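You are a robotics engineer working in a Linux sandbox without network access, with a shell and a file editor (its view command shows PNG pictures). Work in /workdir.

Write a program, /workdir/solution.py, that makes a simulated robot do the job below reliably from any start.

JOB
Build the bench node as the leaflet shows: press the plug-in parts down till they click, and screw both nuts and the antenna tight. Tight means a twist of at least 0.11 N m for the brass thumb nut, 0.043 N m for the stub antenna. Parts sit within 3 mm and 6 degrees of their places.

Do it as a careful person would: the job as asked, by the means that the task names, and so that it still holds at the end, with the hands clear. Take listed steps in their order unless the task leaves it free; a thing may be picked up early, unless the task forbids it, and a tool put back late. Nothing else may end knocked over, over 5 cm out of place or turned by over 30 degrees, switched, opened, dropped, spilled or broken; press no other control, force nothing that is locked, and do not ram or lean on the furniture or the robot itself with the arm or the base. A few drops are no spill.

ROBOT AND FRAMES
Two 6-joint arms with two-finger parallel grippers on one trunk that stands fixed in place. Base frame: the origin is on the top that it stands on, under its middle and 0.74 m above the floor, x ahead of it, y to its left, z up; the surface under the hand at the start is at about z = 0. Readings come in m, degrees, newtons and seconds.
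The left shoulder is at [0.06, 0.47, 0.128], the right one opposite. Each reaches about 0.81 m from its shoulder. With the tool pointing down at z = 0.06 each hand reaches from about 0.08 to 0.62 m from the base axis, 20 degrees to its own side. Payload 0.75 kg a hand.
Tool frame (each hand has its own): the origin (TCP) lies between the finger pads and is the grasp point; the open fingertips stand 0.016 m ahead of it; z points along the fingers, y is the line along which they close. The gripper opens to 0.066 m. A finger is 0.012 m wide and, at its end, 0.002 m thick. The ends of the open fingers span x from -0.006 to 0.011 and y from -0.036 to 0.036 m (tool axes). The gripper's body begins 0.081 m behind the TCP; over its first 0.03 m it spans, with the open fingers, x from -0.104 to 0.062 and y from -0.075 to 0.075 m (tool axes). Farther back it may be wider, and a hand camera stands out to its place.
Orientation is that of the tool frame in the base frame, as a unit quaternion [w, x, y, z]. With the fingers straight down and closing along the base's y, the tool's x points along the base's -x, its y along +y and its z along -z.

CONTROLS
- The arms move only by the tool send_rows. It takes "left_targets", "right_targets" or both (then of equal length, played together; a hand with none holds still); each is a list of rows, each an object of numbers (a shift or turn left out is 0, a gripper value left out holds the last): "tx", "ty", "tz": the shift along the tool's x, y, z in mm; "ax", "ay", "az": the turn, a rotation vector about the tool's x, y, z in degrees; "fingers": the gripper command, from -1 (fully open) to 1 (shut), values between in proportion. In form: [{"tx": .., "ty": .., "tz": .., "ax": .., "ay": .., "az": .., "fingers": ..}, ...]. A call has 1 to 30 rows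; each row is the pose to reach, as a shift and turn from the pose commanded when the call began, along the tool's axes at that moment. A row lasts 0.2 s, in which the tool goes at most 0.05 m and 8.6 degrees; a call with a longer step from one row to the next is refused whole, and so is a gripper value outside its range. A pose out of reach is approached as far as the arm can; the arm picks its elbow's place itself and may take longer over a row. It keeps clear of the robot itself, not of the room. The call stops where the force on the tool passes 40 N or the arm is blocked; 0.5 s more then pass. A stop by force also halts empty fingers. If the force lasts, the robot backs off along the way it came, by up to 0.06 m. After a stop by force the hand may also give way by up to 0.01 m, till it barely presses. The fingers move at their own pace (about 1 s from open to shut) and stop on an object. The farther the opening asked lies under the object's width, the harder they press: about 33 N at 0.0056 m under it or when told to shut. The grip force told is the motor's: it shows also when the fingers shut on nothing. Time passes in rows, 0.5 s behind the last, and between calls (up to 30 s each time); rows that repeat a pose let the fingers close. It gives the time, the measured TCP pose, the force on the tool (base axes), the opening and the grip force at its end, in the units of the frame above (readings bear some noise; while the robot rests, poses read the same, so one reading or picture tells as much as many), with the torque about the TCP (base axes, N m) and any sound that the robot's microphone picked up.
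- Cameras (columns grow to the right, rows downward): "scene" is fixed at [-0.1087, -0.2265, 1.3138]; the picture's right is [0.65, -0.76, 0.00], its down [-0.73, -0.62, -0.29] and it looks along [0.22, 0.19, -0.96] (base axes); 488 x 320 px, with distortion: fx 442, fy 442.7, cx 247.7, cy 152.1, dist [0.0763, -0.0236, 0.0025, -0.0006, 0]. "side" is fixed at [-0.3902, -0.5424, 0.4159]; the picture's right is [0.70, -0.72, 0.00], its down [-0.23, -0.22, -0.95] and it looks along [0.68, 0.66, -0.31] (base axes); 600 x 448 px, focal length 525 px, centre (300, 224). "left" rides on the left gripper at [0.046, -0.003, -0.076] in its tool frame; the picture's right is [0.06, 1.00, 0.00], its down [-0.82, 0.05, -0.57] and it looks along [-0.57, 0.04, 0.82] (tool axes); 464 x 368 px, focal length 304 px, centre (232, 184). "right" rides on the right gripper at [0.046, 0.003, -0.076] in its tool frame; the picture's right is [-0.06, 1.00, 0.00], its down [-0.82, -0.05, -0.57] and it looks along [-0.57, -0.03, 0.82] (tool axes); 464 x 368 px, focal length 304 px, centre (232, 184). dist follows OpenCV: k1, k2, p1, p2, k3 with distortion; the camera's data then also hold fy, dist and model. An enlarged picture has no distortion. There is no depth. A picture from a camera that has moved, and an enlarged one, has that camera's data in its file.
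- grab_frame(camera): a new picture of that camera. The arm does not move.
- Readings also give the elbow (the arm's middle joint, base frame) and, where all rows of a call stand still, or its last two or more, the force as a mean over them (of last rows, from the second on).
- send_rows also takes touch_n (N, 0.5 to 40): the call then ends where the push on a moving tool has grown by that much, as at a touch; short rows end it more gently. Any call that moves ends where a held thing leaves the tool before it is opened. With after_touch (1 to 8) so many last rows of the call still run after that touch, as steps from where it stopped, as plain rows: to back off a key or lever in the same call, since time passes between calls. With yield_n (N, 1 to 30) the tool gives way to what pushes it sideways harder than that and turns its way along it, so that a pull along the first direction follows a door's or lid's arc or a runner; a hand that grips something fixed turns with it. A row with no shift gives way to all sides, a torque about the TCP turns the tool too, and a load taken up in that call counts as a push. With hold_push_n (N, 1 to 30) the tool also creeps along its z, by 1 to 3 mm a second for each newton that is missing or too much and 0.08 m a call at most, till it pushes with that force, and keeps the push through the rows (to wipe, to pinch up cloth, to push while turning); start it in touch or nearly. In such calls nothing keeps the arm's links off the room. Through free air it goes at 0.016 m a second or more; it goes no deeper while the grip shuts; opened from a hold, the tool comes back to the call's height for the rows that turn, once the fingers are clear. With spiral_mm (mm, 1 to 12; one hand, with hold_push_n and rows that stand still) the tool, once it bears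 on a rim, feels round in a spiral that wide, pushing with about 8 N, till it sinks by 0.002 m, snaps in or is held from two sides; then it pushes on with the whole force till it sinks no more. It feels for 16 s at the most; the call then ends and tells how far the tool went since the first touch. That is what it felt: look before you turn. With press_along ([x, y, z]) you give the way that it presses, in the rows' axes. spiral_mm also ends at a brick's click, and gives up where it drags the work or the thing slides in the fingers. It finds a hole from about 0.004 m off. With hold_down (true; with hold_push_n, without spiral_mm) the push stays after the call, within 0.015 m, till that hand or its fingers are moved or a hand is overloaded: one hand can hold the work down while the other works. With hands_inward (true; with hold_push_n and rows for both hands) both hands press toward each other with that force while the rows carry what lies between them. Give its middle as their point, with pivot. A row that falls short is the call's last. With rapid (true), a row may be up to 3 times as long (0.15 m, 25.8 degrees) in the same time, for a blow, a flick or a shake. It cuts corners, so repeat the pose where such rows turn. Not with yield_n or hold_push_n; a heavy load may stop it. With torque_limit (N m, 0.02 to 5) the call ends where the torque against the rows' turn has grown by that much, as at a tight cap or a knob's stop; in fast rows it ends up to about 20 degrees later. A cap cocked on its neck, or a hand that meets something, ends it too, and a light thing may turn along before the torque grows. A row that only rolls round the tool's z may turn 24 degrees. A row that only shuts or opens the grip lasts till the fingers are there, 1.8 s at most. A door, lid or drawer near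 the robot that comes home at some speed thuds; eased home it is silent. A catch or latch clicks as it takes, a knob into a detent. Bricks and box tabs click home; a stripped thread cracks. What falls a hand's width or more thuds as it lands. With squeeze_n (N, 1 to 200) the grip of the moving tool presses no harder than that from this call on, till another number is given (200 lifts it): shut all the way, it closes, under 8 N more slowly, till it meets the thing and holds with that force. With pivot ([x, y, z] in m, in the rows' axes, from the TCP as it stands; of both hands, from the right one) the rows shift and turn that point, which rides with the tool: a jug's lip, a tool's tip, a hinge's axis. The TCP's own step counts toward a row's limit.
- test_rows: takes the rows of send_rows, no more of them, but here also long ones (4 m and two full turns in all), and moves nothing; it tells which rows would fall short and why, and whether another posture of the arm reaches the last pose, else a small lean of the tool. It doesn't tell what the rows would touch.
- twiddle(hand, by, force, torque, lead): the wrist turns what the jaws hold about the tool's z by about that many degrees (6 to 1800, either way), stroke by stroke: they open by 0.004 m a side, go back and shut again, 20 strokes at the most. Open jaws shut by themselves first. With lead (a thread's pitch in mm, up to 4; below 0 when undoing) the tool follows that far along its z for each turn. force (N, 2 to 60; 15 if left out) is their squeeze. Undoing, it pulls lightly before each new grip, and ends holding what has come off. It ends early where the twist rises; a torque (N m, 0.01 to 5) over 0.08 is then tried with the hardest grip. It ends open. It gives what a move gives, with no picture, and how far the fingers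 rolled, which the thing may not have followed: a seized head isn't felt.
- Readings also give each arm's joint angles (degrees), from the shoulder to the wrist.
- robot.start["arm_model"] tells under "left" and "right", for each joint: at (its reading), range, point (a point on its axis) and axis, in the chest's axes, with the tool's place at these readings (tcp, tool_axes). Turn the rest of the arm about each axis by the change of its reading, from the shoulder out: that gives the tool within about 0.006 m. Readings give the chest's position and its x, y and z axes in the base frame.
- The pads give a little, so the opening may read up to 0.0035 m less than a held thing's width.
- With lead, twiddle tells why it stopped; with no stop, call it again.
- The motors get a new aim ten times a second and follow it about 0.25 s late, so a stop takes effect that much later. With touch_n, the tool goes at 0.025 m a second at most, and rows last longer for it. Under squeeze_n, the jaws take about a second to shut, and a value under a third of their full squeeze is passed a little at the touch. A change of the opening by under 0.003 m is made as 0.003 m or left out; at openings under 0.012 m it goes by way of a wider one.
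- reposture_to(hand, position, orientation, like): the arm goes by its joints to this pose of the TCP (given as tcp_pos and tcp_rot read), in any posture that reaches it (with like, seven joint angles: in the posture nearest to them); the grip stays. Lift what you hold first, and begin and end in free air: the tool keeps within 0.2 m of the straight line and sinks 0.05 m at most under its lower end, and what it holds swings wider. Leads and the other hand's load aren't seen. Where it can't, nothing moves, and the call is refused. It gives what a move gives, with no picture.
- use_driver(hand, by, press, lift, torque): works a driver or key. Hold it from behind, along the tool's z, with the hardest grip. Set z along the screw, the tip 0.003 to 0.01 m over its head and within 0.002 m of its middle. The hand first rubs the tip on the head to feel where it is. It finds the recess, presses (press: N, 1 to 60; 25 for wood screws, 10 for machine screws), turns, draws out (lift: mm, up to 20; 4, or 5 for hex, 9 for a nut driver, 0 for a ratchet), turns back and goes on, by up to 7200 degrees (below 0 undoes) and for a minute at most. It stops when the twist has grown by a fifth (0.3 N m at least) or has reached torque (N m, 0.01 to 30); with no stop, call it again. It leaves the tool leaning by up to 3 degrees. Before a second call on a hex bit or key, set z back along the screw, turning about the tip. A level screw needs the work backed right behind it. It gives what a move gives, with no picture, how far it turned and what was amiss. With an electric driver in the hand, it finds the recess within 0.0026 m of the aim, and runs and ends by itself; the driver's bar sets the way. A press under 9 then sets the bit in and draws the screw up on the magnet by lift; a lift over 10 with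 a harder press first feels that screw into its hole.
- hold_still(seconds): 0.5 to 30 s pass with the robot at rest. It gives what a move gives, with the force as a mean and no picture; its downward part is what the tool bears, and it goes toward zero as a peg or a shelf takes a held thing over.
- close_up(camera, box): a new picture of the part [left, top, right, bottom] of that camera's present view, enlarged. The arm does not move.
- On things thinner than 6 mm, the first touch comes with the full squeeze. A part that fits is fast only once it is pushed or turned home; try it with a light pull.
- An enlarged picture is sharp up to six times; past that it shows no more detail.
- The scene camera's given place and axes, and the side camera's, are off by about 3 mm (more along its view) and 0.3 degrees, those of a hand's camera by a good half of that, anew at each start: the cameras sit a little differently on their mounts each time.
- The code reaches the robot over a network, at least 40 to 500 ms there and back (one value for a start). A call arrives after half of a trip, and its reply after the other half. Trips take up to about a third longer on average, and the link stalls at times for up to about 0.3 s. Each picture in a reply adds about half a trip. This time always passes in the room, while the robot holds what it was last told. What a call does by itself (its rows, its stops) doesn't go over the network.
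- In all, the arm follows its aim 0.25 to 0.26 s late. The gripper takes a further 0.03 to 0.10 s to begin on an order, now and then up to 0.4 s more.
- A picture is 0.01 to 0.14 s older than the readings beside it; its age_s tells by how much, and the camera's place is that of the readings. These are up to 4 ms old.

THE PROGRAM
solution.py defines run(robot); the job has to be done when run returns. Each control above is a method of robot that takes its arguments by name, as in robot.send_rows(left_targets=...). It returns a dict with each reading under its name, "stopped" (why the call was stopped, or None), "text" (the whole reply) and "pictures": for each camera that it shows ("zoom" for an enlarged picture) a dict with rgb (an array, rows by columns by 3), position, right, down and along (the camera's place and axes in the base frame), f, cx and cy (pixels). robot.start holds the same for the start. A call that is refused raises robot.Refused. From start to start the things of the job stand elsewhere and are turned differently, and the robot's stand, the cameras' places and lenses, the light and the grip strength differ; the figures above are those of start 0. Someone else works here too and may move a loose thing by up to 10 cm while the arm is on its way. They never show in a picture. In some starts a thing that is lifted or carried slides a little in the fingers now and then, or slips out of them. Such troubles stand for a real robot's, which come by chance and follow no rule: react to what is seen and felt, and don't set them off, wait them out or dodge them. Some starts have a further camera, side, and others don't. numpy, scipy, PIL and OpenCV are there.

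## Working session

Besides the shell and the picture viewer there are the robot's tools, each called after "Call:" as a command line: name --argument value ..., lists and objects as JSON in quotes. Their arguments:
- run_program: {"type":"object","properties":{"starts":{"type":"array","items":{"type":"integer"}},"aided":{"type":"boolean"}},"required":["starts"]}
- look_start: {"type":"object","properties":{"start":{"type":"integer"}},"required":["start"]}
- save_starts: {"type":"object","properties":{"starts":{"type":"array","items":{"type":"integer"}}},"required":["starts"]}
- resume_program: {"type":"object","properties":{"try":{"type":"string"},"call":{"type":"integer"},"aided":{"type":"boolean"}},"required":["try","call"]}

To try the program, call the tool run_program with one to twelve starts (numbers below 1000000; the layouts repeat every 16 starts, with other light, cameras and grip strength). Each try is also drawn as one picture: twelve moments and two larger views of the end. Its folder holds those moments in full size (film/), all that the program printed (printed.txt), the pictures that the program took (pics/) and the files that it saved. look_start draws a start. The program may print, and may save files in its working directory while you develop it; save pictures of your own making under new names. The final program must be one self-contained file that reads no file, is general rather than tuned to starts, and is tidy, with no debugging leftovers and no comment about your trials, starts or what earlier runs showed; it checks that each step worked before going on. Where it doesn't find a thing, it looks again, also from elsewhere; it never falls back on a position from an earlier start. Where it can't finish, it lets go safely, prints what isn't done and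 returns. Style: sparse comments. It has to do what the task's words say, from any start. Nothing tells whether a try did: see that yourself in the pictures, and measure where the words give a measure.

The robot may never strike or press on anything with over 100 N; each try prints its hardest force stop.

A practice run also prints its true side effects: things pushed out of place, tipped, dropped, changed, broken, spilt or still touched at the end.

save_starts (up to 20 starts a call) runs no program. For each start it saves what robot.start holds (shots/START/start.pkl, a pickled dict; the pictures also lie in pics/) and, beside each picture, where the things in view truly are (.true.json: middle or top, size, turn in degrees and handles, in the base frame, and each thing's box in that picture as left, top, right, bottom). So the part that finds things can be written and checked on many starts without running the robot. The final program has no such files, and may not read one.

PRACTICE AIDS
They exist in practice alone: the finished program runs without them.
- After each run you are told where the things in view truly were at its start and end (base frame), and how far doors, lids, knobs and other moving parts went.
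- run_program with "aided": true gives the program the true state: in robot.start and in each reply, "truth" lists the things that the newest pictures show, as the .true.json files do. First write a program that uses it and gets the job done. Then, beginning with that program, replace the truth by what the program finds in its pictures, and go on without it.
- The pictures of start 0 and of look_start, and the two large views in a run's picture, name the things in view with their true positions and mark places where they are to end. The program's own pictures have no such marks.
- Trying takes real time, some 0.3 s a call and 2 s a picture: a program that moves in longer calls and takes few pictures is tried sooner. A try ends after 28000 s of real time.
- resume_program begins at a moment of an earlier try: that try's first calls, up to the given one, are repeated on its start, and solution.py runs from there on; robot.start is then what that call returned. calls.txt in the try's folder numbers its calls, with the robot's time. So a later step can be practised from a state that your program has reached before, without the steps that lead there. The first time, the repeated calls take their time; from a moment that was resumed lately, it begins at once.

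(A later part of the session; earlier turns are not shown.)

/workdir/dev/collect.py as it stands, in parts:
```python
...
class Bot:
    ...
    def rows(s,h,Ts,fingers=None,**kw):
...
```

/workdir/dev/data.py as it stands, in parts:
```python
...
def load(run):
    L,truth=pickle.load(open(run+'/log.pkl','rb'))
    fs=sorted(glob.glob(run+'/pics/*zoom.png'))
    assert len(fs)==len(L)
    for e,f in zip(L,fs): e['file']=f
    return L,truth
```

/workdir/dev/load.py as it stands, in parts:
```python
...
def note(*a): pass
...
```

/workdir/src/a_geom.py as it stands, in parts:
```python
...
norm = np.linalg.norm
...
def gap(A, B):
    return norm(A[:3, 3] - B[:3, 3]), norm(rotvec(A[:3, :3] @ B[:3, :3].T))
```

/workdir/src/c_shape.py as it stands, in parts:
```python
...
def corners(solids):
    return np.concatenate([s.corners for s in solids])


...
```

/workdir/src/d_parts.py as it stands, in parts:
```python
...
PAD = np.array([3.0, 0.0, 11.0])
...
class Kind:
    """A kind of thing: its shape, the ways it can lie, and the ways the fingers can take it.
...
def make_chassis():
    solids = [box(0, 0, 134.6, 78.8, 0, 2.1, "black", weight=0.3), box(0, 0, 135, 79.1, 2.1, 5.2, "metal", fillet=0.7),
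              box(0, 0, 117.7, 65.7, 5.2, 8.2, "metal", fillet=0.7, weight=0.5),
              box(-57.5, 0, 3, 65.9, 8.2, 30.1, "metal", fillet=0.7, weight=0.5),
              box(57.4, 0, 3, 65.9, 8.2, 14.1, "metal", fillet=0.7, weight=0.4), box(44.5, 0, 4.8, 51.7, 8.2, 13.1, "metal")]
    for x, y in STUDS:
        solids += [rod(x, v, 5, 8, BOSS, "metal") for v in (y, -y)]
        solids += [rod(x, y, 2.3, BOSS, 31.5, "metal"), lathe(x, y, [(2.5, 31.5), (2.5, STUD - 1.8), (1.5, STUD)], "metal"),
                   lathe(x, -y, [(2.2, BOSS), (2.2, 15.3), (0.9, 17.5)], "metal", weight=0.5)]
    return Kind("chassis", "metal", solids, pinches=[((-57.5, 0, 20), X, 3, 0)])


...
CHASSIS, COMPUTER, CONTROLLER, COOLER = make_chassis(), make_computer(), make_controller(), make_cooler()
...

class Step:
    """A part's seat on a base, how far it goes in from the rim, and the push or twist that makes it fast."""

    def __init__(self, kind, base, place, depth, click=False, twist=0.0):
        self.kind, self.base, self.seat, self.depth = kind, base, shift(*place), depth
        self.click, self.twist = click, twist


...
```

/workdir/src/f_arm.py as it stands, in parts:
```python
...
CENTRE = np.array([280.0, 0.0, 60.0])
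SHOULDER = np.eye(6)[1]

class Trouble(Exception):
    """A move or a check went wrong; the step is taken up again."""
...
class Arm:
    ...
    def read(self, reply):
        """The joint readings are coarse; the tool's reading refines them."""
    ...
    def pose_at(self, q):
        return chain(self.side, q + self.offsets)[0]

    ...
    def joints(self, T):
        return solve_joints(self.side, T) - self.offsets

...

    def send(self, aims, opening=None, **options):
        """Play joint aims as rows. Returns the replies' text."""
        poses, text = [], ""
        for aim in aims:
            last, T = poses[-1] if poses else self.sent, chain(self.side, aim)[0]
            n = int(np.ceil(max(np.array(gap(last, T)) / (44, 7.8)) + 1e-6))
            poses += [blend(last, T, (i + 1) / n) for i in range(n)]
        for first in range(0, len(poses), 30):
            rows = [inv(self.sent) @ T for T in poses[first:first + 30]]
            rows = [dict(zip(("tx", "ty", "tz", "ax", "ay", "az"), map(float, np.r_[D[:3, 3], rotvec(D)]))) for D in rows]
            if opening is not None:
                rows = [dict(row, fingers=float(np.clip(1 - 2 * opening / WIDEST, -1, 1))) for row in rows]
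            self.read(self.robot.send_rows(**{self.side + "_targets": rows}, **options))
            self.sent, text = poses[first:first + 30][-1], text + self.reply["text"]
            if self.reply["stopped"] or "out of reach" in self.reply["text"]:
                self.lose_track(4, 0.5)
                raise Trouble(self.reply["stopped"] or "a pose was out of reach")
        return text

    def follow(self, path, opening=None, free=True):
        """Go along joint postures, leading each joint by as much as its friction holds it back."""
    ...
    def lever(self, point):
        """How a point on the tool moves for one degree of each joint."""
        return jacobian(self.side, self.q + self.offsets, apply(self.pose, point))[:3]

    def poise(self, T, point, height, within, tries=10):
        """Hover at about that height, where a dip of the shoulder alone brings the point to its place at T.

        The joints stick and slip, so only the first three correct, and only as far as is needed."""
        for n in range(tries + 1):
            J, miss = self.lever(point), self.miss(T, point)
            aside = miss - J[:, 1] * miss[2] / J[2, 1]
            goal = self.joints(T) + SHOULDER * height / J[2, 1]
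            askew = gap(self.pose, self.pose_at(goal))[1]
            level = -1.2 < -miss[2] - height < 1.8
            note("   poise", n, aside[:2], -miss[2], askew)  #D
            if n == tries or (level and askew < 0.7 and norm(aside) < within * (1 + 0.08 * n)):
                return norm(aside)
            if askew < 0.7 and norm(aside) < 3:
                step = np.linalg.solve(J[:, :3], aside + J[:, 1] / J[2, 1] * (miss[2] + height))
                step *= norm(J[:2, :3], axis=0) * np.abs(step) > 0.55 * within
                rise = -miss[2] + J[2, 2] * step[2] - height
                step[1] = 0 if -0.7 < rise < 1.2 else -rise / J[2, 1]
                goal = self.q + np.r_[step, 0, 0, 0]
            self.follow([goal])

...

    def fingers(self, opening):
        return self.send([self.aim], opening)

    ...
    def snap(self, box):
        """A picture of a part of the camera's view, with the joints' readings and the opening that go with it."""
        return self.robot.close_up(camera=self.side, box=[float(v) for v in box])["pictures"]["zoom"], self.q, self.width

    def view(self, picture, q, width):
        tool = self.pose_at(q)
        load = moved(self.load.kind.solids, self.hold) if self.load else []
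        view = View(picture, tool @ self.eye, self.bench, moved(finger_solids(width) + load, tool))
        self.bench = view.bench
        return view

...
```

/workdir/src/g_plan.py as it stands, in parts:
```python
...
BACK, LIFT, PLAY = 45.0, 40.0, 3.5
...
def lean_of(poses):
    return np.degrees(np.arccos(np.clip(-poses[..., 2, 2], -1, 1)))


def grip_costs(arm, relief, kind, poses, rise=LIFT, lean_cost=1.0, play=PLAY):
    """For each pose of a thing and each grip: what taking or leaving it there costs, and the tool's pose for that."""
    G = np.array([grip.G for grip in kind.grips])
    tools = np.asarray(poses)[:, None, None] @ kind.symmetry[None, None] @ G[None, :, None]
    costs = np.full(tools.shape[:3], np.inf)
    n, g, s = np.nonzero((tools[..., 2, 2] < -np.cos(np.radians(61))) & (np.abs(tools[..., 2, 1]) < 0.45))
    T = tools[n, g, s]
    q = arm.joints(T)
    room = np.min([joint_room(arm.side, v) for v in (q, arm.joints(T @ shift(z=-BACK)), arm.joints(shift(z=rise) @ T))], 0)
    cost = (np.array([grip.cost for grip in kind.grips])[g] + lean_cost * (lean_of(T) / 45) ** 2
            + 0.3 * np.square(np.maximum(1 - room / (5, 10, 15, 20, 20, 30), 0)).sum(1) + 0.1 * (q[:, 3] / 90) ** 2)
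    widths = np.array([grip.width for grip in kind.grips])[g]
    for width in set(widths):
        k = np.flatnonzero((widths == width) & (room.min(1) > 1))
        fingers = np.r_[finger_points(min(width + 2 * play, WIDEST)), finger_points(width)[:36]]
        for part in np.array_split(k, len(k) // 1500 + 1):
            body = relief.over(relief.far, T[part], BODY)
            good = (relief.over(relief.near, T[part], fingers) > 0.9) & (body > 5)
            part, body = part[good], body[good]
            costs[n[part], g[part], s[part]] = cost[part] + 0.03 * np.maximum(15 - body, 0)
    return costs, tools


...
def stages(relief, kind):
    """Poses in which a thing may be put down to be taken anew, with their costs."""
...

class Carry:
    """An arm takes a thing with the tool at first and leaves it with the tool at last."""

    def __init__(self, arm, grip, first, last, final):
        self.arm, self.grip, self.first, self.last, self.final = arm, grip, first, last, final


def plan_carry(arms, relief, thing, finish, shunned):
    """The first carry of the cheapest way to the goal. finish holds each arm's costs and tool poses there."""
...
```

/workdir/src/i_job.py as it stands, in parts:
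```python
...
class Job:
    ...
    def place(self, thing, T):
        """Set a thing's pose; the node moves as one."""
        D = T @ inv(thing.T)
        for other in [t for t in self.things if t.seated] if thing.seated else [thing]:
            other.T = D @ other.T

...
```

View /tmp/m.png

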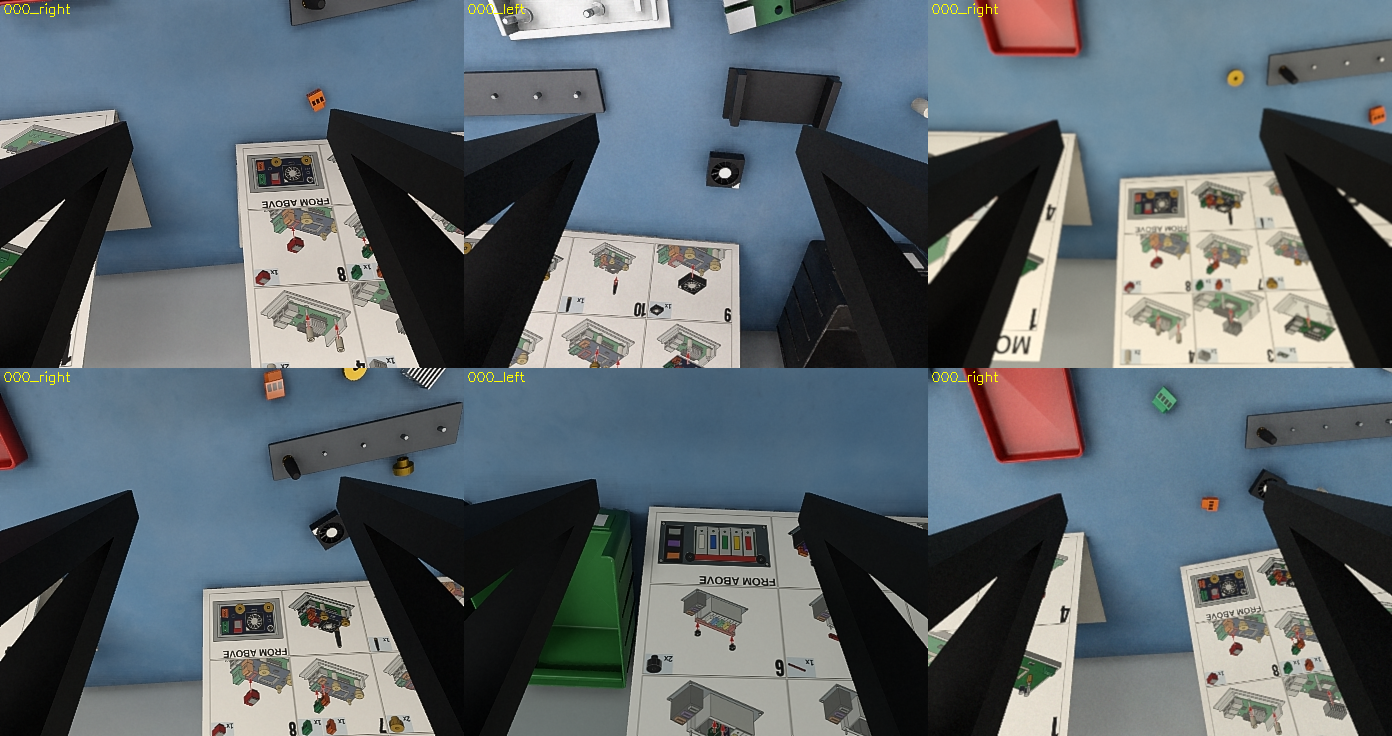

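```bash
cd /workdir && cp -r src old/src_ctx4 && python3 - <<'EOF'
import re
def sub(path, old, new, cnt=1):
    s=open(path).read(); assert old in s, (path, old[:60]); open(path,'w').write(s.replace(old,new,cnt))

# ---- arm
f='src/f_arm.py'
sub(f,'SHOULDER = np.eye(6)[1]','SHOULDER, WRIST = np.eye(6)[[1, 5]]')
sub(f,'''    def send(self, aims, opening=None, **options):
        """Play joint aims as rows. Returns the replies' text."""''','''    def send(self, aims, opening=None, turn_rate=7.8, **options):
        """Play joint aims as rows. Returns the replies' text."""''')
sub(f,'(44, 7.8))','(44, turn_rate))')
s=open(f).read()
a=s.index('    def poise('); b=s.index('    def fingers(')
s=s[:a]+'''    def poise(self, T, point, within, tries=12):
        """Hover just over T, where a dip of the shoulder alone brings the point to its place.

        The joints stick and slip: a first dip lets the wrist settle, and then only the first three correct."""
        settled = False
        for n in range(tries):
            J, miss = self.lever(point), self.miss(T, point)
            height, aside = -miss[2], miss - J[:, 1] * miss[2] / J[2, 1]
            askew = gap(self.pose, self.pose_at(self.joints(T) + SHOULDER * height / J[2, 1]))[1]
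            note("   poise", n, aside[:2], height, askew)  #D
            if askew > 0.8 + 0.05 * n or norm(aside) > 4:
                self.follow([self.joints(T) + SHOULDER * 5.5 / J[2, 1]])
                settled = False
            elif height > 5 or (height > 2.7 and not settled):
                self.dip(max(height - 3, 1.7), point, free=True)
                settled = True
            elif settled and height > 0.5 and norm(aside) < within * (1 + 0.08 * n):
                return
            else:
                step = np.linalg.solve(J[:, :3], aside)
                step *= norm(J[:2, :3], axis=0) * np.abs(step) > 0.55 * within
                then = height + J[2, 2] * step[2]
                step[1] = 0 if (1.2 if settled else 3) < then < 5 else ((3 if settled else 4.5) - then) / J[2, 1]
                self.follow([self.q + np.r_[step, 0, 0, 0]])

    def dip(self, depth, point=PAD, free=False):
        """Lower a point on the tool by the shoulder alone."""
        step, n = SHOULDER * -depth / self.lever(point)[2, 1], int(abs(depth) / 2) + 1
        return self.follow([self.q + step * (i + 1) / n for i in range(n)], free=free)

    def roll(self, to, rate=23.0, **options):
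        """Turn the last joint alone."""
        aim = self.aim
        return self.send([aim + WRIST * (to - aim[5]) * share for share in (0.25, 0.5, 0.75, 1, 1)], None, rate, **options)

'''+s[b:]
s=s.replace('''    def fingers(self, opening):
        return self.send([self.aim], opening)''','''    def fingers(self, opening, **options):
        return self.send([self.aim], opening, **options)''')
s+='''
    def panorama(self):
        """The camera's whole view at twice the size."""
        w, h = np.array(self.camera["rgb"].shape[1::-1]) / 2
        tiles = [[self.snap((x, y, x + w, y + h))[0] for x in (0, w)] for y in (0, h)]
        rgb = np.vstack([np.hstack([tile["rgb"] for tile in row]) for row in tiles])
        return self.view(dict(tiles[0][0], rgb=rgb), self.q, self.width)
'''
open(f,'w').write(s)

# ---- parts
f='src/d_parts.py'
sub(f,'''    return Kind("chassis", "metal", solids, pinches=[((-57.5, 0, 20), X, 3, 0)])''','''    return Kind("chassis", "metal", solids, pinches=[((-57.5, 0, 20), X, 3, 0), ((13, -22, 24), X, 4.6, 1.0)])''')
sub(f,'''

class Step:''','''
THREADS = Kind("stud ends", "metal", [solid for solid in CHASSIS.solids if solid.corners[:, 2].max() > 40])


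class Step:''')

# ---- planning
f='src/g_plan.py'
s=open(f).read()
s=s.replace('''def grip_costs(arm, relief, kind, poses, rise=LIFT, lean_cost=1.0, play=PLAY):
    """For each pose of a thing and each grip: what taking or leaving it there costs, and the tool's pose for that."""
    G = np.array([grip.G for grip in kind.grips])''','''def grip_costs(arm, relief, kind, grips, poses, rise=LIFT, care=1.0, play=PLAY):
    """For each pose of a thing and each grip: what taking or leaving it there costs, and the tool's pose for that."""
    G = np.array([grip.G for grip in grips])''')
s=s.replace('''    cost = (np.array([grip.cost for grip in kind.grips])[g] + lean_cost * (lean_of(T) / 45) ** 2
''','''    cost = (np.array([grip.cost for grip in grips])[g] + care * ((lean_of(T) / 45) ** 2 + np.maximum(1.6 - q[:, 2] / 30, 0) ** 2)
''')
s=s.replace("widths = np.array([grip.width for grip in kind.grips])[g]","widths = np.array([grip.width for grip in grips])[g]")
a=s.index('class Carry:')
s=s[:a]+'''def plan_carry(arms, relief, thing, direct, shunned):
    """The arm, the grip and the tool's pose that begin the cheapest way to the goal, and the stage it ends at, if any.

    direct holds the cost of reaching the goal for each arm and grip."""
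    kind, hop = thing.kind, 1.2
    start = [grip_costs(arm, relief, kind, kind.grips, [thing.T]) for arm in arms]
    for arm, tool in shunned:
        costs, tools = start[arms.index(arm)]
        costs += 2.0 * ((tools[..., :3, :3] * tool[:3, :3]).sum((-1, -2)) > 2.9)
    take, leave = np.array([costs[0].min(1) for costs, _ in start]), direct
    if (take + leave).min() > hop + 0.5:
        poses, extra = stages(relief, kind)
        stage = np.stack([grip_costs(arm, relief, kind, kind.grips, poses)[0].min(2) for arm in arms], 1)
        extra = extra + hop + norm(poses[:, :2, 3] - thing.T[:2, 3], axis=1) / 1000
        for _ in range(4):
            onward = stage + ((stage + leave).min((1, 2)) + extra)[:, None, None]
            leave = np.minimum(direct, onward.min(0))
    if not np.isfinite((take + leave).min()):
        raise Trouble("no grip takes the " + kind.name + " to its place")
    a, g = np.unravel_index((take + leave).argmin(), take.shape)
    tool = start[a][1][0, g, start[a][0][0, g].argmin()]
    note("plan", kind.name, arms[a].side, "final", direct[a, g] <= leave[a, g], "cost", take[a, g], leave[a, g], "lean", lean_of(tool), "w", kind.grips[g].width)  #D
    return arms[a], kind.grips[g], tool, None if direct[a, g] <= leave[a, g] else poses[onward[:, a, g].argmin()]


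'''
open(f,'w').write(s)
EOF
grep -n "def \|^class " src/g_plan.py; python3 - <<'EOF'
import json,glob
for s in range(16):
    d={}
    for f in glob.glob(f'/workdir/shots/{s}/pics/*.true.json'):
        j=json.load(open(f)); 
        for t in (j if isinstance(j,list) else j.get('things',j)): d[(t['name'],tuple(t['centre']))]=t
    print(s,' '.join(f"{n.split()[-1]}:{c[0]*1000:.0f},{c[1]*1000:.0f},y{t['yaw']:.0f}" for (n,c),t in sorted(d.items()) if n in('node chassis','board rest','peg block','computer board')))
EOF
```

```text
7:class Thing:
8:    def __init__(self, kind, T=None):
12:    def middle(self):
15:    def solids(self):
18:    def hull(self):
22:def paint_on(grid, points, value):
27:def fixtures():
40:class Relief:
43:    def __init__(self, ground, things):
52:    def at(grid, points):
56:    def over(self, grid, poses, points):
61:    def clearance(self, poses, width, load=()):
66:def lean_of(poses):
70:def grip_costs(arm, relief, kind, grips, poses, rise=LIFT, care=1.0, play=PLAY):
93:def route(arm, relief, goal, width):
121:def viewpoints(arm, relief, point, distances, spot=(0, -0.2)):
132:def best_viewpoint(arm, relief, point, distance, bearing=-Z):
141:def free_spots(relief, anchors, radius):
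149:def stages(relief, kind):
161:def plan_carry(arms, relief, thing, direct, shunned):
0 rest:255,24,y-84 rest:335,80,y-90 board:255,19,y-84 chassis:186,263,y28 block:350,-106,y-92
1 rest:235,67,y-70 rest:335,80,y-90 board:237,62,y-70 chassis:254,-97,y99 block:351,-182,y-84
2 rest:256,157,y-85 rest:335,130,y-90 board:257,151,y-85 chassis:254,-30,y-99 block:363,-36,y-78
3 rest:262,61,y-88 rest:335,80,y-90 board:262,55,y-88 chassis:162,-159,y-84 block:351,-133,y-93
4 board:239,109,y-109 chassis:222,-76,y-179
5 board:246,118,y-92 chassis:221,-33,y-95
6 rest:236,40,y-110 rest:335,30,y-90 board:234,35,y-110 chassis:212,-133,y166 block:332,-158,y-87
7 rest:246,54,y-85 rest:337,82,y-114 board:246,49,y-85 chassis:183,-119,y-163 block:356,-118,y-91
8 board:251,93,y-85 chassis:232,-89,y-94
9 rest:225,178,y-124 rest:335,130,y-90 board:222,173,y-124 chassis:259,-49,y-89 block:340,-72,y-90
10 rest:170,24,y-71 rest:335,80,y-90 board:172,19,y-71 chassis:394,-318,y109 block:331,-99,y-90
11 board:250,-60,y-101 chassis:77,-200,y-100 block:347,-207,y-83
12 rest:336,-120,y-90 board:244,-219,y-70 chassis:111,-254,y0
13 rest:243,98,y-77 rest:335,80,y-90 board:245,92,y-77 chassis:124,-79,y-176 block:287,-136,y-92
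14 rest:335,130,y-90 board:127,116,y-91 chassis:212,-87,y66 block:328,-108,y-90
15 board:246,98,y-75 chassis:151,-99,y176
```

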